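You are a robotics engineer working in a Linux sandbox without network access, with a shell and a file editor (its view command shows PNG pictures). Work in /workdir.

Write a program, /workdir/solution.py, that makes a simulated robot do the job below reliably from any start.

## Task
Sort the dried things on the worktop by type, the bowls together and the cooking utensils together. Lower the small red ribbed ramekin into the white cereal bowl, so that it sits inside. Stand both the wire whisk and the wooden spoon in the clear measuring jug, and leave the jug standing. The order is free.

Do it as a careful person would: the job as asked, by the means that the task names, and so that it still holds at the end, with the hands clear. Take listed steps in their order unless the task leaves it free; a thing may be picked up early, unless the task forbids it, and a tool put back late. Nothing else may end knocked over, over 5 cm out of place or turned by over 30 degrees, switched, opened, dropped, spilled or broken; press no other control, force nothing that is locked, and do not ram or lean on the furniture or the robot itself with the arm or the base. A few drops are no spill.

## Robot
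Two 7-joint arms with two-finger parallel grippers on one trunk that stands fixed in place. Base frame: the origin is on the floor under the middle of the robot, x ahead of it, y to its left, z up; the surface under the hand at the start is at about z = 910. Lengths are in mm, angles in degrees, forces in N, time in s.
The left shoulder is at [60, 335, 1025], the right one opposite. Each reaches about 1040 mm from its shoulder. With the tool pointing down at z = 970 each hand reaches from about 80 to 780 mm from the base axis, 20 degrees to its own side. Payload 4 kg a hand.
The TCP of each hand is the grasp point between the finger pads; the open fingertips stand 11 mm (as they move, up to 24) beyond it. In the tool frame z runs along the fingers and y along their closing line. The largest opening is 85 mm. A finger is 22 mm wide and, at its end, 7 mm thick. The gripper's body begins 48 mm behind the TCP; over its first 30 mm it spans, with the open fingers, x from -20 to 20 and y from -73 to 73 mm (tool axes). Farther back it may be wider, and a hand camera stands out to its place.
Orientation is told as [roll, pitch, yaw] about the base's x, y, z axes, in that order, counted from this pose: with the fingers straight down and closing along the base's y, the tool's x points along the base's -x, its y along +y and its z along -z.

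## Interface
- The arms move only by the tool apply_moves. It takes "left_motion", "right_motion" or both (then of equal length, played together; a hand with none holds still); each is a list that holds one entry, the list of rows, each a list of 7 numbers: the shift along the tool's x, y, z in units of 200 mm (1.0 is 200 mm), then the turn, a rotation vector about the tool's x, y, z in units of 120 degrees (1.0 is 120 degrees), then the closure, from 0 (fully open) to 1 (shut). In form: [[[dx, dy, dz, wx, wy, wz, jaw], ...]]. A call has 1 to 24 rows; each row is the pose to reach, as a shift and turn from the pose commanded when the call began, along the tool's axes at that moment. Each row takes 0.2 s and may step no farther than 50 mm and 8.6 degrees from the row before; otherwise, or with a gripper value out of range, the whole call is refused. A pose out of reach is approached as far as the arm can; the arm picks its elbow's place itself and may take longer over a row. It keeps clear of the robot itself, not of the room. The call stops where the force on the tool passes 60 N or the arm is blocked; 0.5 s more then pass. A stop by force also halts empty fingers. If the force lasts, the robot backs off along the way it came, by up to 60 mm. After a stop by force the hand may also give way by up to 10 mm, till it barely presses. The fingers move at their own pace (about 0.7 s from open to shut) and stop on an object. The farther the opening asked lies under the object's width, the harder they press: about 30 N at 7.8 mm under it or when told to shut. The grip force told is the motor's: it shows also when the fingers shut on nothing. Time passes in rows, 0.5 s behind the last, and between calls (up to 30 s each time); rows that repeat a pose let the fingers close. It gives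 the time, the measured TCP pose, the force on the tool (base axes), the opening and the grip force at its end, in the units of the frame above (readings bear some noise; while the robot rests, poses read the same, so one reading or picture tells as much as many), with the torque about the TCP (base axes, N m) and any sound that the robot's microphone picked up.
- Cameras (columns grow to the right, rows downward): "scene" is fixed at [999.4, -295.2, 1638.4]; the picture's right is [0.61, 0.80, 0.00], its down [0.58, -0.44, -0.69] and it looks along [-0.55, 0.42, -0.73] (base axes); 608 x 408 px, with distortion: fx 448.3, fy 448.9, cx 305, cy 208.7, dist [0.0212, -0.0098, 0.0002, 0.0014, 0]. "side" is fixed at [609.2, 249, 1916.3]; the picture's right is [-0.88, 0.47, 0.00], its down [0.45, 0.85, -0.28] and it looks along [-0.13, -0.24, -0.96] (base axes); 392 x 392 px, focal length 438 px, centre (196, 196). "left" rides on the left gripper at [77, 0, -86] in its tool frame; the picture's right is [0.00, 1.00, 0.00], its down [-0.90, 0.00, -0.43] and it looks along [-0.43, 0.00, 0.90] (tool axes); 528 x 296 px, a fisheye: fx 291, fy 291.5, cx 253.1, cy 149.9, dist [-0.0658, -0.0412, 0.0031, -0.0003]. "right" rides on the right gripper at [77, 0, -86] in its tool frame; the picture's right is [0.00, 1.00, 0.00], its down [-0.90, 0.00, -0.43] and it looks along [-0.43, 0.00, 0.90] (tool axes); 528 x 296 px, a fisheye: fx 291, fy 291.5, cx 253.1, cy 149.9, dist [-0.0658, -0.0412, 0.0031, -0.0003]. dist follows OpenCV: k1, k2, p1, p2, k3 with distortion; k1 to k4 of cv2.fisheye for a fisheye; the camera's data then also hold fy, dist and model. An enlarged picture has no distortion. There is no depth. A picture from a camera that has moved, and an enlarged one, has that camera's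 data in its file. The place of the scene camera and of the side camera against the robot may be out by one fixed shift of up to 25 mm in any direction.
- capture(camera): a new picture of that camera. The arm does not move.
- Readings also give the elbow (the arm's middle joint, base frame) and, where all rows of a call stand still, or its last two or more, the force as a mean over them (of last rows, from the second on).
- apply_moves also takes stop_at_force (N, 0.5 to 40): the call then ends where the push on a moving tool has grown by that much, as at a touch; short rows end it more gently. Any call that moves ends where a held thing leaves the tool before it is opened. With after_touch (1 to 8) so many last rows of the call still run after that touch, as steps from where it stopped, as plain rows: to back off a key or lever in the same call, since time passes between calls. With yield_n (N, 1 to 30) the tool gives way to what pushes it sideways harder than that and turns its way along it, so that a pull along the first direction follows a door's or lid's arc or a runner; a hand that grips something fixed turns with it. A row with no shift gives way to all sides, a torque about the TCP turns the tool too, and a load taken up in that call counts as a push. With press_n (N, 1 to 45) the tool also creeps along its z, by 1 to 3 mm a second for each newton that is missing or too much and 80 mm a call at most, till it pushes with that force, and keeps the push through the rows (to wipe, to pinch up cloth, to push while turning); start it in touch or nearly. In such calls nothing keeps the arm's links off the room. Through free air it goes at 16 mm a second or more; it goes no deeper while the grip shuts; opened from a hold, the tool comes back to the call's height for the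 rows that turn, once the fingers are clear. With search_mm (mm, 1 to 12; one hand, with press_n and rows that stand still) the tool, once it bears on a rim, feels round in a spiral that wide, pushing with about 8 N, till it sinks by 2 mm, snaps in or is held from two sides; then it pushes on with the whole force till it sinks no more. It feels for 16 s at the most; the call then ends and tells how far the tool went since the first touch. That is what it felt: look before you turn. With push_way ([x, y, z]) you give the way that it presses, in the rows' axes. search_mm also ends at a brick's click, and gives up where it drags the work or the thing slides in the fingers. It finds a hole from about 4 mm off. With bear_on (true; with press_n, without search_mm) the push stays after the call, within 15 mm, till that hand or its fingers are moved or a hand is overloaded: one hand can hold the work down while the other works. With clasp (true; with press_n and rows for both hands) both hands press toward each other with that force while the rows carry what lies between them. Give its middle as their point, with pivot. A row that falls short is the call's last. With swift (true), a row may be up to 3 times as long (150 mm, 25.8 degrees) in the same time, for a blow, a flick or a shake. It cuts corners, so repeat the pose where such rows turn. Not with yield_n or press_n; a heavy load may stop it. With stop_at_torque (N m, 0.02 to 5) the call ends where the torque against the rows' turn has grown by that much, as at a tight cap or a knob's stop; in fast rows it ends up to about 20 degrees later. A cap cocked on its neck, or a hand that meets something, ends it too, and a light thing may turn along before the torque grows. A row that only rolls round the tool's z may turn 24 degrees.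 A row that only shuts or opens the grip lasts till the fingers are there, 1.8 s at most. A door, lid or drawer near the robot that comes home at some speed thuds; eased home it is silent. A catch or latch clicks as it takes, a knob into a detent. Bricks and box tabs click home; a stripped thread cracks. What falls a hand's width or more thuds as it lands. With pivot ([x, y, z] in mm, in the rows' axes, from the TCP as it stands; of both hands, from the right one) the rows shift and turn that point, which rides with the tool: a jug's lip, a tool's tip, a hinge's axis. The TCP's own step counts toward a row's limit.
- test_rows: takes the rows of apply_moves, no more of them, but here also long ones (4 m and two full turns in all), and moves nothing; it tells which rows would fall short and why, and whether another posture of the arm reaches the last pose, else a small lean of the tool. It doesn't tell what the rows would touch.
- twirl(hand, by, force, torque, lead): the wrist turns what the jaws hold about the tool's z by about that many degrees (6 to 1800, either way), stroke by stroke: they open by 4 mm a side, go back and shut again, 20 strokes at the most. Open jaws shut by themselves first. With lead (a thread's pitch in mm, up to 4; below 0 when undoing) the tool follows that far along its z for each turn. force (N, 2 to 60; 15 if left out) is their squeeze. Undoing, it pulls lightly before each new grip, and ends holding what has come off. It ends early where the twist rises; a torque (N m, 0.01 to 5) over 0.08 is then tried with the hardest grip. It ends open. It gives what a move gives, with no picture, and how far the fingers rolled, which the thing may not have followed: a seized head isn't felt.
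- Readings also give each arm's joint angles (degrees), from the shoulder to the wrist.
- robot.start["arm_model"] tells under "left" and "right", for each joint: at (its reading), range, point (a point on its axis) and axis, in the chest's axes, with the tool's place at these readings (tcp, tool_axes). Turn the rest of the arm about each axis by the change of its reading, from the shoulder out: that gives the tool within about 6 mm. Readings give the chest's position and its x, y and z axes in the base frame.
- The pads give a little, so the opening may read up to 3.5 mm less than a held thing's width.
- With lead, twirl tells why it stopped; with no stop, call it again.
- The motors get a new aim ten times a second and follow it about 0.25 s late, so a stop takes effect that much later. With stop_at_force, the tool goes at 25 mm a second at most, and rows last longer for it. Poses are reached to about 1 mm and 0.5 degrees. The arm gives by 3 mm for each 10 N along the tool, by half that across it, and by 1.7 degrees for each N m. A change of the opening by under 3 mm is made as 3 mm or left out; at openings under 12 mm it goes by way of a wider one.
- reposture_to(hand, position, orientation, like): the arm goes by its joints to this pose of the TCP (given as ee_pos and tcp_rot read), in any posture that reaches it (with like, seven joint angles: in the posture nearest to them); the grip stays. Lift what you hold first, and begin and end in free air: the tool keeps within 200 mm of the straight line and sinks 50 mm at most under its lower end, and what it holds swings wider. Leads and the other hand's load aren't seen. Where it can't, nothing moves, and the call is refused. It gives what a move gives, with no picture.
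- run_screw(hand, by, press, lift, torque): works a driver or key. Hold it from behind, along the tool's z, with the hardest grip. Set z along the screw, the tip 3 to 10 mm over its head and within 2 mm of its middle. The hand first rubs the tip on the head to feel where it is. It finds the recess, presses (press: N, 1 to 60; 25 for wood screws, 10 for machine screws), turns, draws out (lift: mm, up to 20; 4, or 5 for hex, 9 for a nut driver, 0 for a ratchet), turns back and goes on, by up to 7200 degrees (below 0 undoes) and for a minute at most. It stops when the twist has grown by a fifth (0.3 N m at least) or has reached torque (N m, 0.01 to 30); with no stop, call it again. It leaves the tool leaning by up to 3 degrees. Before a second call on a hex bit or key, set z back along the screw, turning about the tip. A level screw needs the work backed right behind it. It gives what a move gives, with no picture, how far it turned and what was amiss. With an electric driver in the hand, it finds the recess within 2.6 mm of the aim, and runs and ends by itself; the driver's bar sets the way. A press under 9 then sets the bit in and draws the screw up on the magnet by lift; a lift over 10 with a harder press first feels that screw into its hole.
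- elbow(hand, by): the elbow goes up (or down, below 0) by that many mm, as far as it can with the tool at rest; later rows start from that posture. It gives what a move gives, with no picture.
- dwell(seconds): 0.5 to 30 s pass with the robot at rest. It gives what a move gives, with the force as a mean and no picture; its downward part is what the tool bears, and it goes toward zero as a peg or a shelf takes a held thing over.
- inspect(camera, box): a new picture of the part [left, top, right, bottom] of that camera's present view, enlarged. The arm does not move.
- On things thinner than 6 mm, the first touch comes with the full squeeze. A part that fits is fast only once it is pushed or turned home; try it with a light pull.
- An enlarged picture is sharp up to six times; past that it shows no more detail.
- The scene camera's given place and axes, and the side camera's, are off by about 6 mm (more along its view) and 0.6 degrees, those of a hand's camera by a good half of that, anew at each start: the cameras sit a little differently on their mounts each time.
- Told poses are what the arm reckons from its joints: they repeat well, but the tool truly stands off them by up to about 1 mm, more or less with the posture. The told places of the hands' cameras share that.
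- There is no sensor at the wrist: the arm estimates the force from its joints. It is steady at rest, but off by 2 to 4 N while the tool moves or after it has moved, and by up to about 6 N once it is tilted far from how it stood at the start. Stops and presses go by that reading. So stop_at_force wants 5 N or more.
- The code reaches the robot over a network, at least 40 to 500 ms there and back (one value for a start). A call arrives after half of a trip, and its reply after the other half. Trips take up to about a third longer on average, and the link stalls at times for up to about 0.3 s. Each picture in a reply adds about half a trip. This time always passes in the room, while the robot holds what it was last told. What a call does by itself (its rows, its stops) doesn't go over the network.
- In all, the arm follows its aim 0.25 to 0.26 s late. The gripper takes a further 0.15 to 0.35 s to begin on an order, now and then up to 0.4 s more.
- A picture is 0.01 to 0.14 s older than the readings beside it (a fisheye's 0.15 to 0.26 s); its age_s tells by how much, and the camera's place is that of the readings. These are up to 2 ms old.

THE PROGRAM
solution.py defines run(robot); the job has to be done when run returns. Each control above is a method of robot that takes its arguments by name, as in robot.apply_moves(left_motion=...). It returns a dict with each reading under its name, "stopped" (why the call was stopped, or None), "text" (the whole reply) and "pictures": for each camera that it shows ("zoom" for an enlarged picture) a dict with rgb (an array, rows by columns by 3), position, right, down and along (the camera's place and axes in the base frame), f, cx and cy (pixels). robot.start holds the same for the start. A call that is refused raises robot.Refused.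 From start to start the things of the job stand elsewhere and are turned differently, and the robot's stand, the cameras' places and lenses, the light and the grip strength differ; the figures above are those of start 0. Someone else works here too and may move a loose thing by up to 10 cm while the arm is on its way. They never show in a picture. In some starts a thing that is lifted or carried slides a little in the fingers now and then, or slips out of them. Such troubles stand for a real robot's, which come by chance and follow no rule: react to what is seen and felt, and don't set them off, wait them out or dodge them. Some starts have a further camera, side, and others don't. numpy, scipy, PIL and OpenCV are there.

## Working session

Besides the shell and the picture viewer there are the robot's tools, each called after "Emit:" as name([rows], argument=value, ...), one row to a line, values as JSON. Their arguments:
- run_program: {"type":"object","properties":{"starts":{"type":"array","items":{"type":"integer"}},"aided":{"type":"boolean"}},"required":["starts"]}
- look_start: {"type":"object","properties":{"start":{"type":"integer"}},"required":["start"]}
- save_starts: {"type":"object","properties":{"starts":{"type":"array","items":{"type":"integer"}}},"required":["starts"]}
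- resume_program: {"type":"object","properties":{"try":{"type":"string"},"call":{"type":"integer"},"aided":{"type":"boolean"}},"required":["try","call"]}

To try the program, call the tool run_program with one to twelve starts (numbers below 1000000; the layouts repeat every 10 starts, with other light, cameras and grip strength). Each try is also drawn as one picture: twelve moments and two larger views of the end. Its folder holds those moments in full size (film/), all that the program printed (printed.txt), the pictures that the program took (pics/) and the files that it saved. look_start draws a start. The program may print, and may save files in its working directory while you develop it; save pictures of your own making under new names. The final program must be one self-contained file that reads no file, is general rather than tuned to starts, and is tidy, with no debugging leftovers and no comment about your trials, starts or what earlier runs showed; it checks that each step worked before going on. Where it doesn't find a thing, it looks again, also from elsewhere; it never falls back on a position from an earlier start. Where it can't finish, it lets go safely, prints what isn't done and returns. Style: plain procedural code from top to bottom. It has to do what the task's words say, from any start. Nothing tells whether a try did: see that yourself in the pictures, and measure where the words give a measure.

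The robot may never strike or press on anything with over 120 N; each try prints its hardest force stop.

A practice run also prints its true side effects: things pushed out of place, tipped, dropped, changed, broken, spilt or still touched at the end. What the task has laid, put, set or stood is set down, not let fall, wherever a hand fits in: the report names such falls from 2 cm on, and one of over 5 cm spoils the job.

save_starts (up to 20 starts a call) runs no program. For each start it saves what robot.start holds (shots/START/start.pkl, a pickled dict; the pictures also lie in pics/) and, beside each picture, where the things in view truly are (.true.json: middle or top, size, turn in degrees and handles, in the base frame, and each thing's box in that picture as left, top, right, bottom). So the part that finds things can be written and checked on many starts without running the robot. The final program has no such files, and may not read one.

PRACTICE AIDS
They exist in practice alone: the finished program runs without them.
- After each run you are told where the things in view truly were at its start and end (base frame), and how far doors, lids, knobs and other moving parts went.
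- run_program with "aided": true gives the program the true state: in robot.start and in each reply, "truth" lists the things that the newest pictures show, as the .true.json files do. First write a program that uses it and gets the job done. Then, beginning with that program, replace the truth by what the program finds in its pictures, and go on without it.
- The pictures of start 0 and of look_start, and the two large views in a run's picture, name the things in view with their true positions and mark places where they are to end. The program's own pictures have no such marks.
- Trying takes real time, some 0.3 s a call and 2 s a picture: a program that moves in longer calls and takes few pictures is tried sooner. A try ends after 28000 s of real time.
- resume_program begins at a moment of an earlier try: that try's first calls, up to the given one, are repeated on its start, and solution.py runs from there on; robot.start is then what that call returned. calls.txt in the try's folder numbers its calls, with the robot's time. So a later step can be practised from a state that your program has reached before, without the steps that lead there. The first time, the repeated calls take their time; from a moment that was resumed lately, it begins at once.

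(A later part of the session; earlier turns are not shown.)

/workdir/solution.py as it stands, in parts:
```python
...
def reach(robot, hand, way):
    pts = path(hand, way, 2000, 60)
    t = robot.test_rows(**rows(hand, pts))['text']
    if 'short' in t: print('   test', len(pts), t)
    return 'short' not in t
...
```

```bash
cd /workdir; mkdir -p src; cat > src/a_head.py <<'EOF'
"""Nests the ramekin in the cereal bowl and stands the spoon and the whisk in the measuring jug.

Lengths are in mm and angles in degrees. A tool pose is (point, 3x3 axes). The place of a thing is
(foot, axis): the middle of a vessel's underside and its up direction, or the tip of a utensil's
head and the direction towards its handle.
"""
import cv2
import numpy as np
from scipy.spatial.transform import Rotation

TOP = 910.0
UP = np.array([0.0, 0.0, 1.0])
SIDE = {"left": 1, "right": -1}
OTHER = {"left": "right", "right": "left"}
SHOULDER = {hand: np.array([60.0, 335.0 * side, 1025.0]) for hand, side in SIDE.items()}
UPPER_ARM, FOREARM, WRIST = 420.0, 315.0, 310.0
FINGERTIP = 24.0
EYE = np.array([77.0, 0.0, -86.0])
EYE_AXES = np.array([[0, 1, 0], [-0.902, 0, -0.432], [-0.432, 0, 0.902]]).T

# Outlines: radius against distance along the axis.
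PROFILE = {
    "ramekin": np.array([[0, 42], [23, 43.5], [46, 45]]),
    "bowl": np.array([[0, 36], [15, 52], [34, 65], [52, 72], [68, 75]]),
    "jug": np.array([[0, 49], [72, 54], [145, 58.5]]),
    "spoon": np.array([[0, 0], [3, 9], [10, 16], [22, 21.5], [40, 23.5], [58, 21], [72, 15], [83, 6],
                       [150, 6.2], [225, 6.5], [299, 6.7]]),
    "whisk": np.array([[0, 0], [3, 11], [10, 19], [22, 25], [38, 27], [55, 25], [80, 20], [105, 13],
                       [130, 8.5], [161, 5], [171, 10], [225, 10], [279, 10]]),
}
UTENSILS = ("spoon", "whisk")
LYING = {"spoon": (7.0, 0.0), "whisk": (30.0, -4.2)}  # height of the tip and slope, lying on the top
GRIP_AT = {"spoon": 175.0, "whisk": 200.0}
GRIP_WIDTH = {"ramekin": (3.0, 13.0), "spoon": (8.0, 16.0), "whisk": (16.0, 24.0)}
JUG_FLOOR = 4.0
BOWL_SEAT = 15.0

readings = {}
jaws = {"left": 0.0, "right": 0.0}
places = {}


# Geometry

def unit(v):
    v = np.asarray(v, float)
    return v / (np.linalg.norm(v, axis=-1, keepdims=True) + 1e-9)


def level(angle):
    """The horizontal direction, or directions, with this heading."""
    a = np.radians(angle)
    return np.stack([np.cos(a), np.sin(a), np.zeros_like(a)], -1)


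def heading(v):
    return np.degrees(np.arctan2(v[1], v[0]))


def wrap(angle):
    return (angle + 180) % 360 - 180


def angle_between(a, b):
    return np.degrees(np.arccos(np.clip(unit(a) @ unit(b), -1, 1)))


def apart(a, b):
    """Horizontal distance."""
    return np.linalg.norm((a - b)[..., :2], axis=-1)


def turn(axis, angle):
    return Rotation.from_rotvec(unit(axis) * angle, degrees=True).as_matrix()


def turn_vector(a, b):
    """The turn from axes a to axes b, told in a."""
    return Rotation.from_matrix(a.T @ b).as_rotvec(degrees=True)


def frame(z, x):
    """Axes with this z, and x as near to the given one as it can be."""
    y = unit(np.cross(z, x))
    return np.column_stack([np.cross(y, unit(z)), y, unit(z)])


def raised(pose, by):
    return pose[0] + UP * by, pose[1]
EOF
cat > src/b_arm.py <<'EOF'


# Moving the arms

def tool(hand):
    turned = Rotation.from_euler("xyz", readings[hand + "_tcp_rot"], degrees=True).as_matrix()
    return np.array(readings[hand + "_ee_pos"], float), turned @ np.diag([-1.0, 1.0, -1.0])


def outward(hand, point):
    return heading(point - SHOULDER[hand])


def unrolled(hand, point, z):
    """The tool's axes for pointing along z with the last joint near the middle of its range."""
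    return turn(np.cross(-UP, z), angle_between(-UP, z)) @ frame(-UP, level(outward(hand, point)))


def roll_of(hand, pose):
    return heading(unrolled(hand, pose[0], pose[1][:, 2]).T @ pose[1][:, 0])


def posture(hand, pose):
    """Joint angles near to those that give this pose with the elbow up, or None if it is out of reach."""
    span = pose[0] - WRIST * pose[1][:, 2] - SHOULDER[hand]
    length = np.linalg.norm(span)
    if not 275 < length < 722:
        return None
    lift = np.degrees(np.arccos((UPPER_ARM ** 2 + length ** 2 - FOREARM ** 2) / (2 * UPPER_ARM * length)))
    across = np.cross(UP, level(heading(span)))
    upper = turn(across, -lift) @ unit(span)
    fore = span - UPPER_ARM * upper
    if angle_between(fore, pose[1][:, 2]) > 113:
        return None
    pitch = np.degrees(np.arctan2(np.cross(unit(fore), pose[1][:, 2]) @ across, unit(fore) @ pose[1][:, 2]))
    return [-SIDE[hand] * heading(span), angle_between(UP, span) - lift, 0, angle_between(upper, fore), 0, pitch,
            np.clip(SIDE[hand] * roll_of(hand, pose), -170, 170)]


def path(hand, way, step, degrees):
    """Closely spaced poses from the present one through the way, never rolling past the last joint's end."""
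    start = tool(hand)
    roll = roll_of(hand, start)
    joint = SIDE[hand] * readings[hand + "_joint angles"][6]
    if abs(roll) > 120 and abs(joint) > 120:
        roll = joint + wrap(roll - joint)
    poses = []
    for goal in way:
        change = roll_of(hand, goal) - roll
        if abs(wrap(change)) < 40 and abs(roll + wrap(change)) < 190:
            change = wrap(change)
        z, z_goal = start[1][:, 2], goal[1][:, 2]
        count, excess = 1, 1.0
        while excess >= 1:
            count = int(np.ceil(count * excess))
            leg = []
            for t in np.linspace(0, 1, count + 1):
                point = start[0] + (goal[0] - start[0]) * t
                pointing = turn(np.cross(z, z_goal), angle_between(z, z_goal) * t) @ z
                leg.append((point, unrolled(hand, point, pointing) @ turn(UP, roll + change * t)))
            excess = max([abs(change) / count / 90] + [
                max(np.linalg.norm(b[0] - a[0]) / step, np.linalg.norm(turn_vector(a[1], b[1])) / degrees)
                for a, b in zip(leg, leg[1:])]) * 1.001
        poses += leg[1:]
        start, roll = goal, roll + change
    return poses


def play(robot, hand, poses, **options):
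    """One call that runs through these poses. Gives the reason why it was stopped, if it was."""
    point, axes = tool(hand)
    rows = [np.r_[axes.T @ (p - point) / 200, turn_vector(axes, a) / 120, jaws[hand]].tolist() for p, a in poses]
    readings.update(robot.apply_moves(**{hand + "_motion": [rows]}, **options))
    return readings["stopped"]


def arrived(hand, pose):
    point, axes = tool(hand)
    return np.linalg.norm(point - pose[0]) < 6 and np.linalg.norm(turn_vector(axes, pose[1])) < 2.5


def move(robot, hand, way, step=35.0, degrees=7.0):
    poses = path(hand, way, step, degrees)
    for part in np.array_split(np.arange(len(poses)), np.ceil(len(poses) / 24)):
        stopped = play(robot, hand, [poses[i] for i in part])
        if stopped:
            raise RuntimeError(stopped)
    if not arrived(hand, way[-1]):
        play(robot, hand, path(hand, way[-1:], step, degrees)[:24])
        if not arrived(hand, way[-1]):
            raise RuntimeError(f"the {hand} hand fell short")


def feel(robot, hand, goal, force=6.0):
    """Goes slowly towards the goal until something is touched. Gives the distance that is left."""
    stopped = play(robot, hand, path(hand, [goal], 10.0, 3.0)[:24], stop_at_force=force)
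    if stopped and "as was asked" not in stopped:
        raise RuntimeError(stopped)
    return np.linalg.norm(tool(hand)[0] - goal[0])


def set_opening(robot, hand, opening):
    jaws[hand] = 1 - opening / 85
    play(robot, hand, [tool(hand)])
    return readings[hand + "_opening"]


def swing_to(robot, hand, pose):
    """Takes an empty hand through free air to the pose, by its joints and into the elbow-up posture."""
    like = posture(hand, pose)
    if like is None:
        raise RuntimeError(f"the {hand} hand cannot reach there")
    angles = Rotation.from_matrix(pose[1] @ np.diag([-1.0, 1.0, -1.0])).as_euler("xyz", degrees=True)
    try:
        readings.update(robot.reposture_to(hand=hand, position=pose[0].tolist(), orientation=angles.tolist(),
                                           like=[float(q) for q in like]))
    except robot.Refused:
        move(robot, hand, [pose])
    if not arrived(hand, pose):
        move(robot, hand, [pose])


def park(robot, hand):
    point = np.array([340.0, 390.0 * SIDE[hand], 1270.0])
    pose = point, unrolled(hand, point, unit(0.5 * level(outward(hand, point)) - UP))
    if not arrived(hand, pose):
        swing_to(robot, hand, pose)


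def aimed(eye, target):
    """The tool pose that has the hand's camera at eye, upright and looking at the target."""
    along = unit(target - eye)
    down = frame(along, -UP - 0.3 * level(0))[:, 0]
    axes = np.column_stack([np.cross(down, along), down, along]) @ np.linalg.inv(EYE_AXES)
    axes = frame(axes[:, 2], axes[:, 0])
    return eye - axes @ EYE, axes


def clearance(poses, opening, ignore=(), load=()):
    """The least gap between the hand, with the balls of its load, and the known things."""
    half = opening / 2
    balls = [[0, 0, -63, 24], [77, 0, -102, 24], [0, 0, -120, 40], [30, 0, -180, 65], [0, 0, -245, 48],
             [0, 0, -310, 55], *load]
    for side in (-1, 1):
        balls += [[0, side * (half + 1), 12, 11], [0, side * (half + 17), -25, 16], [0, side * 45, -63, 24]]
    balls = np.array(balls, float)
    centres = np.array([point + balls[:, :3] @ axes.T for point, axes in poses])
    least = np.inf
    for name, (foot, axis) in places.items():
        if name in ignore:
            continue
        discs = [[130, 102], [145, 72]] if name == "jug" else PROFILE[name]
        for s, radius in discs:
            middle = foot + s * axis + UP * radius * (1 - abs(axis[2]))
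            beside = np.maximum(apart(centres, middle) - radius, 0)
            above = np.maximum(centres[..., 2] - middle[2], 0)
            least = min(least, (np.hypot(beside, above) - balls[:, 3]).min())
    return least
EOF
cat > src/d_job.py <<'EOF'


# Looking

def survey(robot, names):
    """Looks over the worktop with both hands, from further places if need be, until these things are found."""
    views = []
    for eye_x, eye_y, aim_x, aim_y in ((380, 130, 400, 70), (600, 140, 740, 70), (450, 300, 520, 330), (560, 260, 860, 200)):
        for hand, side in SIDE.items():
            swing_to(robot, hand, aimed(np.array([eye_x, eye_y * side, 1395.0]), np.array([aim_x, aim_y * side, TOP])))
        views += [picture(robot, hand) for hand in SIDE]
        if len(views) >= 4:
            for name in names:
                places.pop(name, None)
            for name in names:
                place = search(name, views)
                if place:
                    places[name] = place
            if all(name in places for name in names):
                return
    raise RuntimeError("cannot find the " + " or the ".join(name for name in names if name not in places))


def look_again(robot, hand, name, held=None):
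    """Updates a standing or lying thing from the hand's camera. Tells how far it has moved, once it rests."""
    before = places[name]
    for _ in range(5):
        last = places[name]
        place = search(name, [picture(robot, hand, held)], near=last)
        if place:
            places[name] = place
            if shift(name, place, last) < 8:
                return shift(name, place, before)
        readings.update(robot.dwell(seconds=1.0))
    raise RuntimeError(f"lost sight of the {name}")


def shift(name, a, b):
    s = GRIP_AT.get(name, 0.0)
    return np.hypot(apart(a[0] + s * a[1], b[0] + s * b[1]), angle_between(a[1], b[1]))


# Taking hold

def wall_grip(foot, direction, tilt, side):
    """The pose that pinches the wall of a ramekin at foot, leaning so that it points along the direction."""
    axes = turn(level(direction + 90), -tilt) @ frame(-UP, level(direction))
    tips = foot + level(direction + 90 * side) * 42 + UP * (28 + 5 * np.sin(np.radians(tilt)))
    return tips - FINGERTIP * axes[:, 2], axes


def handle_grip(name, pitch, roll):
    """The pose that pinches a lying utensil's handle, with the camera towards the handle's end."""
    foot, axis = places[name]
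    back = level(heading(axis))
    axes = turn(back, roll) @ turn(np.cross(UP, back), pitch) @ frame(-UP, back)
    middle = foot + GRIP_AT[name] * axis
    lowest = max(middle[2] - 14, TOP + 1.5) + 11 * abs(axes[2, 0]) + 14 * abs(axes[2, 1])
    return middle + axes[:, 2] * ((lowest - middle[2]) / axes[2, 2] - FINGERTIP), axes


def ramekin_plans():
    """Ways to take the ramekin and set it in the bowl, the plainest first: (hand, grip, (direction, tilt, side))."""
    for hand in sorted(SIDE, key=lambda h: apart(places["bowl"][0], SHOULDER[h])):
        for tilt in (10, 20, 30, 40, 50):
            for side in (SIDE[hand], -SIDE[hand]):
                for swivel in (0, 45, -45, 90, -90):
                    how = outward(hand, places["bowl"][0]), tilt, side
                    grip = wall_grip(places["ramekin"][0], outward(hand, places["ramekin"][0]) + swivel, tilt, side)
                    seat = wall_grip(places["bowl"][0] + UP * BOWL_SEAT, *how)
                    if all(posture(hand, p) for p in (grip, raised(grip, 120), seat, raised(seat, 100))):
                        gap = min(clearance([grip], 40, ["ramekin"]), clearance([seat], 16, ["ramekin", "bowl"]))
                        yield gap, hand, grip, how


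def utensil_plans(name):
    """Ways to take a lying utensil, the plainest first."""
    hands = sorted(SIDE, key=lambda h: apart(places["jug"][0], SHOULDER[h]))
    for pitch, roll in ((0, 0), (15, 0), (0, 12), (0, -12), (-15, 0), (28, 0), (0, 24), (0, -24), (-28, 0)):
        for hand in hands:
            grip = handle_grip(name, pitch, roll)
            if posture(hand, grip) and posture(hand, raised(grip, 120)):
                yield clearance([grip], 45, [name]), hand, grip, None


def plan(name, hands=tuple(SIDE)):
    """The first way with room to spare, or else the one with most room."""
    best = None
    for way in ramekin_plans() if name == "ramekin" else utensil_plans(name):
        if way[1] in hands:
            if way[0] > 10:
                return way[1:]
            if best is None or way[0] > best[0]:
                best = way
    if best is None or best[0] < -12:
        raise RuntimeError(f"no way to take the {name}")
    return best[1:]


def in_tool(hand, place):
    point, axes = tool(hand)
    return axes.T @ (place[0] - point), axes.T @ place[1]


def in_room(hand, held):
    point, axes = tool(hand)
    return point + axes @ held[0], axes @ held[1]


def pick_up(robot, name):
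    """Comes down on the thing in stages, looking at each, and shuts the hand on it."""
    hand, grip, how = plan(name)
    park(robot, OTHER[hand])
    jaws[hand] = 0.0
    move(robot, hand, [raised(grip, 120)], step=45.0, degrees=8.0) if not posture(hand, raised(grip, 200)) else (swing_to(robot, hand, raised(grip, 200)), move(robot, hand, [raised(grip, 120)]))
    for _ in range(5):
        far = look_again(robot, hand, name) > 25
        hand, grip, how = plan(name, [hand])
        if not far:
            jaws[hand] = 1 - (40 if name == "ramekin" else 45) / 85
            move(robot, hand, [raised(grip, 100), raised(grip, 45)])
            if look_again(robot, hand, name) < 8:
                hand, grip, how = plan(name, [hand])
                move(robot, hand, [raised(grip, 45), raised(grip, 30)])
                if feel(robot, hand, grip, 8.0) < 4 and look_again(robot, hand, name) < 8:
                    break
        move(robot, hand, [raised(tool(hand), max(grip[0][2] + 120 - tool(hand)[0][2], 0))])
        hand, grip, how = plan(name, [hand])
        jaws[hand] = 0.0
        move(robot, hand, [raised(grip, 120)])
    else:
        raise RuntimeError(f"could not get the fingers round the {name}")
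    opening = set_opening(robot, hand, 0.0)
    holding[hand] = name, grip
    if not GRIP_WIDTH[name][0] < opening < GRIP_WIDTH[name][1]:
        raise RuntimeError(f"the fingers shut to {opening} mm on the {name}")
    return hand, how, in_tool(hand, places.pop(name))


# The two kinds of job

def nest_ramekin(robot):
    hand, (_, tilt, side), held = pick_up(robot, "ramekin")
    lifted = raised(tool(hand), 85)
    move(robot, hand, [raised(tool(hand), 15), lifted], step=20.0)
    for _ in range(4):
        bowl = places["bowl"][0]
        seat = wall_grip(bowl + UP * BOWL_SEAT, outward(hand, bowl), tilt, side)
        move(robot, hand, [raised(seat, 75)], step=25.0, degrees=5.0)
        held = held_place(robot, hand, "ramekin", held)
        if look_again(robot, hand, "bowl", ("ramekin", held)) > 12:
            continue
        bowl = places["bowl"][0]
        seat = holding_pose(held, bowl + UP * BOWL_SEAT, UP, outward(hand, bowl))
        move(robot, hand, [raised(seat, 70), raised(seat, 35)], step=20.0)
        if look_again(robot, hand, "bowl", ("ramekin", held)) < 8 and feel(robot, hand, raised(seat, -12)) < 22:
            break
        move(robot, hand, [raised(seat, 75)], step=20.0)
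    else:
        raise RuntimeError("the ramekin would not go down into the bowl")
    set_opening(robot, hand, 17.0)
    del holding[hand]
    move(robot, hand, [raised(seat, 35), raised(seat, 95)], step=20.0)
    set_opening(robot, hand, 85.0)
    if not nested(robot, hand):
        raise RuntimeError("the ramekin does not sit in the bowl")


def holding_pose(held, foot, axis, direction):
    """The tool pose that brings the held thing to (foot, axis), with the fingers closing across the direction."""
    axes = frame(axis, level(direction + 90)) @ frame(held[1], [0, -1, 0]).T
    return foot - axes @ held[0], axes


def watch_pose(hand, jug):
    """Where the free hand watches from: beside the jug, looking across the other hand's approach."""
    direction = outward(OTHER[hand], jug)
    middle = jug - level(direction) * 40
    for round_by in (110, 120, 130, 100, 140):
        eye = middle + level(direction + SIDE[hand] * round_by) * 400 + UP * 440
        pose = aimed(eye, middle + UP * 255)
        if posture(hand, pose):
            return pose
    raise RuntimeError("no place to watch the jug from")


def stand_utensil(robot, name):
    hand, _, held = pick_up(robot, name)
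    watcher = OTHER[hand]
    grip = tool(hand)
    move(robot, hand, [raised(grip, 15), raised(grip, 120)], step=20.0)
    jug = places["jug"][0]
    direction = outward(hand, jug)
    middle = SHOULDER[hand] + level(direction + 6 * -SIDE[hand]) * min(540, apart(jug, SHOULDER[hand]) - 250)
    middle[2] = TOP + 200
    before = holding_pose(held, jug + UP * 175 - level(direction) * 120, UP, direction)
    move(robot, hand, [(middle, unrolled(hand, middle, -UP)), before], step=30.0, degrees=6.0)
    swing_to(robot, watcher, watch_pose(watcher, jug))
    ahead, aside, lean_ahead, lean_aside, ball = (22, 0, 0.18, 0, 10) if name == "spoon" else (-7, 13, -0.03, -0.5, 28)
    for _ in range(4):
        held = held_place(robot, watcher, name, held)
        look_again(robot, watcher, "jug")
        jug = places["jug"][0]
        direction = outward(hand, jug)
        forward, sideways = level(direction), level(direction + 90 * SIDE[hand])
        over = jug + forward * (ahead if name == "whisk" else 15)
        move(robot, hand, [holding_pose(held, over + UP * 170, UP, direction)], step=25.0, degrees=5.0)
        seen = held_place(robot, watcher, name, held)
        if look_again(robot, watcher, "jug") > 8 or np.linalg.norm(seen[0] - held[0]) > 12:
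            held = seen
            continue
        floor = jug + UP * JUG_FLOOR + forward * ahead
        lean = unit(UP + forward * lean_ahead * 0.5)
        down = holding_pose(held, floor, lean, direction)
        move(robot, hand, [holding_pose(held, over + UP * 130, UP, direction), raised(down, 40)], step=20.0)
        if feel(robot, hand, raised(down, -15)) < 27:
            break
        move(robot, hand, [raised(down, 40), holding_pose(held, over + UP * 170, UP, direction)], step=20.0)
    else:
        raise RuntimeError(f"the {name} would not go down into the jug")
    centre = in_room(hand, held)[0] + lean * ball + UP * 3 + sideways * aside
    lean = unit(UP + forward * lean_ahead + sideways * lean_aside)
    move(robot, hand, [raised(tool(hand), 3), holding_pose(held, centre - lean * ball, lean, direction)], degrees=3.0)
    log_true(robot, name, "before release")
    set_opening(robot, hand, 48.0)
    del holding[hand]
    point, axes = tool(hand)
    point = point - axes[:, 2] * 60
    move(robot, hand, [(point, axes), (point - forward * 50 + UP * 110, axes)], step=20.0)
    jaws[hand] = 0.0
    views = [picture(robot, watcher)]
    park(robot, hand)
    set_opening(robot, hand, 85.0)
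    if not standing(robot, name):
        raise RuntimeError(f"the {name} does not stand in the jug")


def let_go(robot, hand):
    """Sets down what the hand still holds, where it was taken, and lifts the hand clear."""
    if hand in holding:
        name, grip = holding.pop(hand)
        if readings[hand + "_opening"] > 2.5 and tool(hand)[0][2] > grip[0][2] + 5:
            move(robot, hand, [raised(grip, 120), raised(grip, 40)])
            feel(robot, hand, grip, 8.0)
        set_opening(robot, hand, 40.0)
    move(robot, hand, [raised(tool(hand), max(TOP + 200 - tool(hand)[0][2], 0))])
    set_opening(robot, hand, 85.0)


def run(robot):
    readings.update(robot.start)
    survey(robot, list(PROFILE))
    for name in ("ramekin", *UTENSILS):
        for attempt in range(4):
            try:
                if name not in places:
                    survey(robot, [name])
                if name == "ramekin":
                    nest_ramekin(robot)
                else:
                    stand_utensil(robot, name)
                break
            except (RuntimeError, robot.Refused) as trouble:
                print(f"{name}: {trouble}")
                places.pop(name, None)
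                for hand in SIDE:
                    let_go(robot, hand)
    for hand in SIDE:
        park(robot, hand)
EOF
sed -i 's/^places = {}$/places = {}\nholding = {}/' src/a_head.py
cat > src/c_truth.py <<'EOF'


TRUE_NAME = {"ramekin": "ramekin", "bowl": "cereal bowl", "jug": "measuring jug top", "spoon": "wooden spoon", "whisk": "whisk"}
def true_place(name, T=None):
    t = (T or TRUTH)[TRUE_NAME[name]]
    if name == "jug":
        return np.array([*t["top"][:2], TOP]), UP
    c = np.array(t["centre"])
    if name in UTENSILS:
        h = np.array(t["handles"][0])
        d = unit(h - c)
        if name == "whisk":
            if t["tilt"] < 2: d = unit(-level(t["yaw"]) - 0.073 * UP)
            else: d = unit(h - (c - 0.0 * d))
            return h - d * 224, d
        if abs(c[2] - h[2]) < 4: d = -level(t["yaw"])
        return h - d * 209, d
    return c - UP * PROFILE[name][-1, 0] / 2, UP
def picture(robot, hand, held=None):
    r = robot.inspect(camera=hand, box=[105, 0, 401, 296])
    keep(robot, r, hand, held)
def search(name, views, near=None):
    return true_place(name)
def held_place(robot, eye, name, held):
    hand = next(iter(holding))
    picture(robot, eye, (name, held))
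    if name == "ramekin":
        return held
    return in_tool(hand, true_place(name))
def nested(robot, hand):
    picture(robot, hand)
    places["ramekin"] = true_place("ramekin")
    return apart(places["ramekin"][0], places["bowl"][0]) < 20
def standing(robot, name):
    for h in SIDE: picture(robot, h)
    places[name] = true_place(name)
    return places[name][1][2] > 0.7
EOF
cat > src/z_debug.py <<'EOF'


# ---- development only
import pickle, sys, time, traceback
TRUTH = {}
PICS = []
LOG = []
def log(*a):
    LOG.append(f"{readings.get('time', 0):6.1f} " + " ".join(str(np.round(x, 1).tolist()) if isinstance(x, (np.ndarray, float)) else str(x) for x in a))
def stack():
    return ">".join(f.name for f in traceback.extract_stack() if f.name in ("survey", "pick_up", "nest_ramekin", "stand_utensil", "look_again", "held_place", "nested", "standing", "let_go", "check"))
def keep(robot, r, hand, held):
    now = {t["name"] + ("" if "centre" in t else " top"): t for t in r.get("truth", [])}
    TRUTH.update(now)
    p = dict(list(r["pictures"].values())[0])
    p["jpg"] = cv2.imencode(".png", p.pop("rgb"))[1]
    f = sys._getframe(2)
    name = None
    while f and name is None:
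        name = f.f_locals.get("name"); f = f.f_back
    PICS.append(dict(p, hand=hand, held=held, tag=stack(), name=name, truth=dict(TRUTH), now=list(now), places=dict(places), holding=dict(holding),
                     readings={k: v for k, v in readings.items() if k not in ("pictures", "truth", "text", "arm_model")}))
    log("PIC", len(PICS) - 1, hand, stack(), name, {k[:8]: (t.get("centre", t.get("top")), t.get("tilt")) for k, t in now.items() if name and name in k})
def log_true(robot, name, text):
    r = robot.capture(camera="scene")
    log("TRUE", text, [(t["name"], t.get("centre", t.get("top")), t.get("tilt"), t.get("handles")) for t in r.get("truth", []) if name in t["name"]])
_run = run
class Spy:
    def __init__(self, robot):
        self.robot = robot; self.Refused = robot.Refused; self.start = robot.start
    def __getattr__(self, k):
        fn = getattr(self.robot, k)
        def call(**kw):
            try:
                r = fn(**kw)
            except self.Refused as e:
                log("REFUSED", k, stack(), e); raise
            if k in ("apply_moves", "reposture_to"):
                h = kw.get("hand") or ("left" if "left_motion" in kw else "right")
                extra = [l for l in r["text"].split("\n") if not l.startswith(("time", "left_", "right_", "chest", "left joints", "right joints", "truth", "stopped"))]
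                log(k[:5], h, f"t={r['time']}", np.array(r[h + "_ee_pos"]), np.round(r[h + "_joint angles"]).astype(int).tolist(), "op", r[h + "_opening"], r[h + "_grip_force"], (r["stopped"] or "")[:75], str(extra)[:150] if extra else "")
            return r
        return call
def run(robot):
    t0 = time.time(); c0 = time.process_time()
    for t in robot.start.get("truth", []):
        TRUTH[t["name"] + ("" if "centre" in t else " top")] = t
    try:
        _run(Spy(robot))
    finally:
        log("real", time.time() - t0, "cpu", time.process_time() - c0)
        open("log.txt", "w").write("\n".join(LOG) + "\n")
        pickle.dump(PICS, open("pics.pkl", "wb"))
EOF
cat src/a_head.py src/b_arm.py src/c_truth.py src/d_job.py src/z_debug.py > solution.py; python3 -c "import solution"; df -h . | tail -1
```

```text
/dev/vda        252G  1.7G   80G   3% /
```

Emit:
run_program(starts=[4,10], aided=true)

```text
start 4: the program ran to its end; ended at 184 s after 90 calls; force stops 0; side effects: none; picture: runs/005_start4/film.png
truly, at the start (base frame, mm): ramekin middle [498.0, 197.0, 933.0], turned -154.0 degrees; cereal bowl middle [686.0, 112.0, 944.0], turned -156.0 degrees; whisk middle [390.0, -135.0, 937.0], turned -2.0 degrees; measuring jug top [804.0, -110.0, 914.0], turned 178.0 degrees; wooden spoon middle [418.0, 61.0, 918.0], turned -9.0 degrees
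truly, at the end (base frame, mm): ramekin middle [688.0, 113.0, 949.0], turned -153.0 degrees; cereal bowl middle [686.0, 112.0, 944.0], turned -156.0 degrees; whisk middle [785.0, -82.0, 1038.0], turned -58.0 degrees; measuring jug top [805.0, -110.0, 914.0], turned 178.0 degrees; wooden spoon middle [866.0, -113.0, 1059.0], turned 165.0 degrees
truly, parts that move: soap pump slides from 0 (shut) to 13 (open) mm: -0 at the start, -0 to -0 on the way, -0 at the end; top left unit drawer slides from 0 (shut) to 555 (open) mm: 0 at the start, 0 to 0 on the way, 0 at the end; crockery cupboard door turns from 0 (shut) to 108 (open) degrees: 0 at the start, 0 to 0 on the way, 0 at the end

start 10: the program ran to its end; ended at 181 s after 96 calls; force stops 0; side effects: none; picture: runs/005_start10/film.png
truly, at the start (base frame, mm): ramekin middle [486.0, 213.0, 933.0], turned -26.0 degrees; cereal bowl middle [747.0, 211.0, 944.0], turned -73.0 degrees; whisk middle [375.0, -59.0, 937.0], turned 172.0 degrees; measuring jug top [737.0, -44.0, 914.0], turned -86.0 degrees; wooden spoon middle [457.0, 94.0, 918.0], turned -4.0 degrees; measuring jug middle [738.0, -59.0, 982.0], turned -86.0 degrees
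truly, at the end (base frame, mm): ramekin middle [747.0, 213.0, 949.0], turned -28.0 degrees; cereal bowl middle [747.0, 211.0, 944.0], turned -73.0 degrees; whisk middle [714.0, -17.0, 1037.0], turned -48.0 degrees; measuring jug top [739.0, -44.0, 914.0], turned -86.0 degrees; wooden spoon middle [785.0, -23.0, 1061.0], turned -154.0 degrees
truly, parts that move: soap pump slides from 0 (shut) to 13 (open) mm: -0 at the start, -0 to -0 on the way, -0 at the end; top left unit drawer slides from 0 (shut) to 555 (open) mm: 0 at the start, 0 to 0 on the way, 0 at the end
```

```bash
cd /workdir && ls && cat src/a_head.py src/b_arm.py
```

```text
aided1.py
base.py
mont.py
pics
runs
shots
solution.py
src
start0
tmp
vis0.py
"""Nests the ramekin in the cereal bowl and stands the spoon and the whisk in the measuring jug.

Lengths are in mm and angles in degrees. A tool pose is (point, 3x3 axes). The place of a thing is
(foot, axis): the middle of a vessel's underside and its up direction, or the tip of a utensil's
head and the direction towards its handle.
"""
import cv2
import numpy as np
from scipy.spatial.transform import Rotation

TOP = 910.0
UP = np.array([0.0, 0.0, 1.0])
SIDE = {"left": 1, "right": -1}
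OTHER = {"left": "right", "right": "left"}
SHOULDER = {hand: np.array([60.0, 335.0 * side, 1025.0]) for hand, side in SIDE.items()}
UPPER_ARM, FOREARM, WRIST = 420.0, 315.0, 310.0
FINGERTIP = 24.0
EYE = np.array([77.0, 0.0, -86.0])
EYE_AXES = np.array([[0, 1, 0], [-0.902, 0, -0.432], [-0.432, 0, 0.902]]).T

# Outlines: radius against distance along the axis.
PROFILE = {
    "ramekin": np.array([[0, 42], [23, 43.5], [46, 45]]),
    "bowl": np.array([[0, 36], [15, 52], [34, 65], [52, 72], [68, 75]]),
    "jug": np.array([[0, 49], [72, 54], [145, 58.5]]),
    "spoon": np.array([[0, 0], [3, 9], [10, 16], [22, 21.5], [40, 23.5], [58, 21], [72, 15], [83, 6],
                       [150, 6.2], [225, 6.5], [299, 6.7]]),
    "whisk": np.array([[0, 0], [3, 11], [10, 19], [22, 25], [38, 27], [55, 25], [80, 20], [105, 13],
                       [130, 8.5], [161, 5], [171, 10], [225, 10], [279, 10]]),
}
UTENSILS = ("spoon", "whisk")
LYING = {"spoon": (7.0, 0.0), "whisk": (30.0, -4.2)}  # height of the tip and slope, lying on the top
GRIP_AT = {"spoon": 175.0, "whisk": 200.0}
GRIP_WIDTH = {"ramekin": (3.0, 13.0), "spoon": (8.0, 16.0), "whisk": (16.0, 24.0)}
JUG_FLOOR = 4.0
BOWL_SEAT = 15.0

readings = {}
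jaws = {"left": 0.0, "right": 0.0}
places = {}
holding = {}


# Geometry

def unit(v):
    v = np.asarray(v, float)
    return v / (np.linalg.norm(v, axis=-1, keepdims=True) + 1e-9)


def level(angle):
    """The horizontal direction, or directions, with this heading."""
    a = np.radians(angle)
    return np.stack([np.cos(a), np.sin(a), np.zeros_like(a)], -1)


def heading(v):
    return np.degrees(np.arctan2(v[1], v[0]))


def wrap(angle):
    return (angle + 180) % 360 - 180


def angle_between(a, b):
    return np.degrees(np.arccos(np.clip(unit(a) @ unit(b), -1, 1)))


def apart(a, b):
    """Horizontal distance."""
    return np.linalg.norm((a - b)[..., :2], axis=-1)


def turn(axis, angle):
    return Rotation.from_rotvec(unit(axis) * angle, degrees=True).as_matrix()


def turn_vector(a, b):
    """The turn from axes a to axes b, told in a."""
    return Rotation.from_matrix(a.T @ b).as_rotvec(degrees=True)


def frame(z, x):
    """Axes with this z, and x as near to the given one as it can be."""
    y = unit(np.cross(z, x))
    return np.column_stack([np.cross(y, unit(z)), y, unit(z)])


def raised(pose, by):
    return pose[0] + UP * by, pose[1]


# Moving the arms

def tool(hand):
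    turned = Rotation.from_euler("xyz", readings[hand + "_tcp_rot"], degrees=True).as_matrix()
    return np.array(readings[hand + "_ee_pos"], float), turned @ np.diag([-1.0, 1.0, -1.0])


def outward(hand, point):
    return heading(point - SHOULDER[hand])


def unrolled(hand, point, z):
    """The tool's axes for pointing along z with the last joint near the middle of its range."""
    return turn(np.cross(-UP, z), angle_between(-UP, z)) @ frame(-UP, level(outward(hand, point)))


def roll_of(hand, pose):
    return heading(unrolled(hand, pose[0], pose[1][:, 2]).T @ pose[1][:, 0])


def posture(hand, pose):
    """Joint angles near to those that give this pose with the elbow up, or None if it is out of reach."""
    span = pose[0] - WRIST * pose[1][:, 2] - SHOULDER[hand]
    length = np.linalg.norm(span)
    if not 275 < length < 722:
        return None
    lift = np.degrees(np.arccos((UPPER_ARM ** 2 + length ** 2 - FOREARM ** 2) / (2 * UPPER_ARM * length)))
    across = np.cross(UP, level(heading(span)))
    upper = turn(across, -lift) @ unit(span)
    fore = span - UPPER_ARM * upper
    if angle_between(fore, pose[1][:, 2]) > 113:
        return None
    pitch = np.degrees(np.arctan2(np.cross(unit(fore), pose[1][:, 2]) @ across, unit(fore) @ pose[1][:, 2]))
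    return [-SIDE[hand] * heading(span), angle_between(UP, span) - lift, 0, angle_between(upper, fore), 0, pitch,
            np.clip(SIDE[hand] * roll_of(hand, pose), -170, 170)]


def path(hand, way, step, degrees):
    """Closely spaced poses from the present one through the way, never rolling past the last joint's end."""
    start = tool(hand)
    roll = roll_of(hand, start)
    joint = SIDE[hand] * readings[hand + "_joint angles"][6]
    if abs(roll) > 120 and abs(joint) > 120:
        roll = joint + wrap(roll - joint)
    poses = []
    for goal in way:
        change = roll_of(hand, goal) - roll
        if abs(wrap(change)) < 40 and abs(roll + wrap(change)) < 190:
            change = wrap(change)
        z, z_goal = start[1][:, 2], goal[1][:, 2]
        count, excess = 1, 1.0
        while excess >= 1:
            count = int(np.ceil(count * excess))
            leg = []
            for t in np.linspace(0, 1, count + 1):
                point = start[0] + (goal[0] - start[0]) * t
                pointing = turn(np.cross(z, z_goal), angle_between(z, z_goal) * t) @ z
                leg.append((point, unrolled(hand, point, pointing) @ turn(UP, roll + change * t)))
            excess = max([abs(change) / count / 90] + [
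                max(np.linalg.norm(b[0] - a[0]) / step, np.linalg.norm(turn_vector(a[1], b[1])) / degrees)
                for a, b in zip(leg, leg[1:])]) * 1.001
        poses += leg[1:]
        start, roll = goal, roll + change
    return poses


def play(robot, hand, poses, **options):
    """One call that runs through these poses. Gives the reason why it was stopped, if it was."""
    point, axes = tool(hand)
    rows = [np.r_[axes.T @ (p - point) / 200, turn_vector(axes, a) / 120, jaws[hand]].tolist() for p, a in poses]
    readings.update(robot.apply_moves(**{hand + "_motion": [rows]}, **options))
    return readings["stopped"]


def arrived(hand, pose):
    point, axes = tool(hand)
    return np.linalg.norm(point - pose[0]) < 6 and np.linalg.norm(turn_vector(axes, pose[1])) < 2.5


def move(robot, hand, way, step=35.0, degrees=7.0):
    poses = path(hand, way, step, degrees)
    for part in np.array_split(np.arange(len(poses)), np.ceil(len(poses) / 24)):
        stopped = play(robot, hand, [poses[i] for i in part])
        if stopped:
            raise RuntimeError(stopped)
    if not arrived(hand, way[-1]):
        play(robot, hand, path(hand, way[-1:], step, degrees)[:24])
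        if not arrived(hand, way[-1]):
            raise RuntimeError(f"the {hand} hand fell short")


def feel(robot, hand, goal, force=6.0):
    """Goes slowly towards the goal until something is touched. Gives the distance that is left."""
    stopped = play(robot, hand, path(hand, [goal], 10.0, 3.0)[:24], stop_at_force=force)
    if stopped and "as was asked" not in stopped:
        raise RuntimeError(stopped)
    return np.linalg.norm(tool(hand)[0] - goal[0])


def set_opening(robot, hand, opening):
    jaws[hand] = 1 - opening / 85
    play(robot, hand, [tool(hand)])
    return readings[hand + "_opening"]


def swing_to(robot, hand, pose):
    """Takes an empty hand through free air to the pose, by its joints and into the elbow-up posture."""
    like = posture(hand, pose)
    if like is None:
        raise RuntimeError(f"the {hand} hand cannot reach there")
    angles = Rotation.from_matrix(pose[1] @ np.diag([-1.0, 1.0, -1.0])).as_euler("xyz", degrees=True)
    try:
        readings.update(robot.reposture_to(hand=hand, position=pose[0].tolist(), orientation=angles.tolist(),
                                           like=[float(q) for q in like]))
    except robot.Refused:
        move(robot, hand, [pose])
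    if not arrived(hand, pose):
        move(robot, hand, [pose])


def park(robot, hand):
    point = np.array([340.0, 390.0 * SIDE[hand], 1270.0])
    pose = point, unrolled(hand, point, unit(0.5 * level(outward(hand, point)) - UP))
    if not arrived(hand, pose):
        swing_to(robot, hand, pose)


def aimed(eye, target):
    """The tool pose that has the hand's camera at eye, upright and looking at the target."""
    along = unit(target - eye)
    down = frame(along, -UP - 0.3 * level(0))[:, 0]
    axes = np.column_stack([np.cross(down, along), down, along]) @ np.linalg.inv(EYE_AXES)
    axes = frame(axes[:, 2], axes[:, 0])
    return eye - axes @ EYE, axes


def clearance(poses, opening, ignore=(), load=()):
    """The least gap between the hand, with the balls of its load, and the known things."""
    half = opening / 2
    balls = [[0, 0, -63, 24], [77, 0, -102, 24], [0, 0, -120, 40], [30, 0, -180, 65], [0, 0, -245, 48],
             [0, 0, -310, 55], *load]
    for side in (-1, 1):
        balls += [[0, side * (half + 1), 12, 11], [0, side * (half + 17), -25, 16], [0, side * 45, -63, 24]]
    balls = np.array(balls, float)
    centres = np.array([point + balls[:, :3] @ axes.T for point, axes in poses])
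    least = np.inf
    for name, (foot, axis) in places.items():
        if name in ignore:
            continue
        discs = [[130, 102], [145, 72]] if name == "jug" else PROFILE[name]
        for s, radius in discs:
            middle = foot + s * axis + UP * radius * (1 - abs(axis[2]))
            beside = np.maximum(apart(centres, middle) - radius, 0)
            above = np.maximum(centres[..., 2] - middle[2], 0)
            least = min(least, (np.hypot(beside, above) - balls[:, 3]).min())
    return least
```

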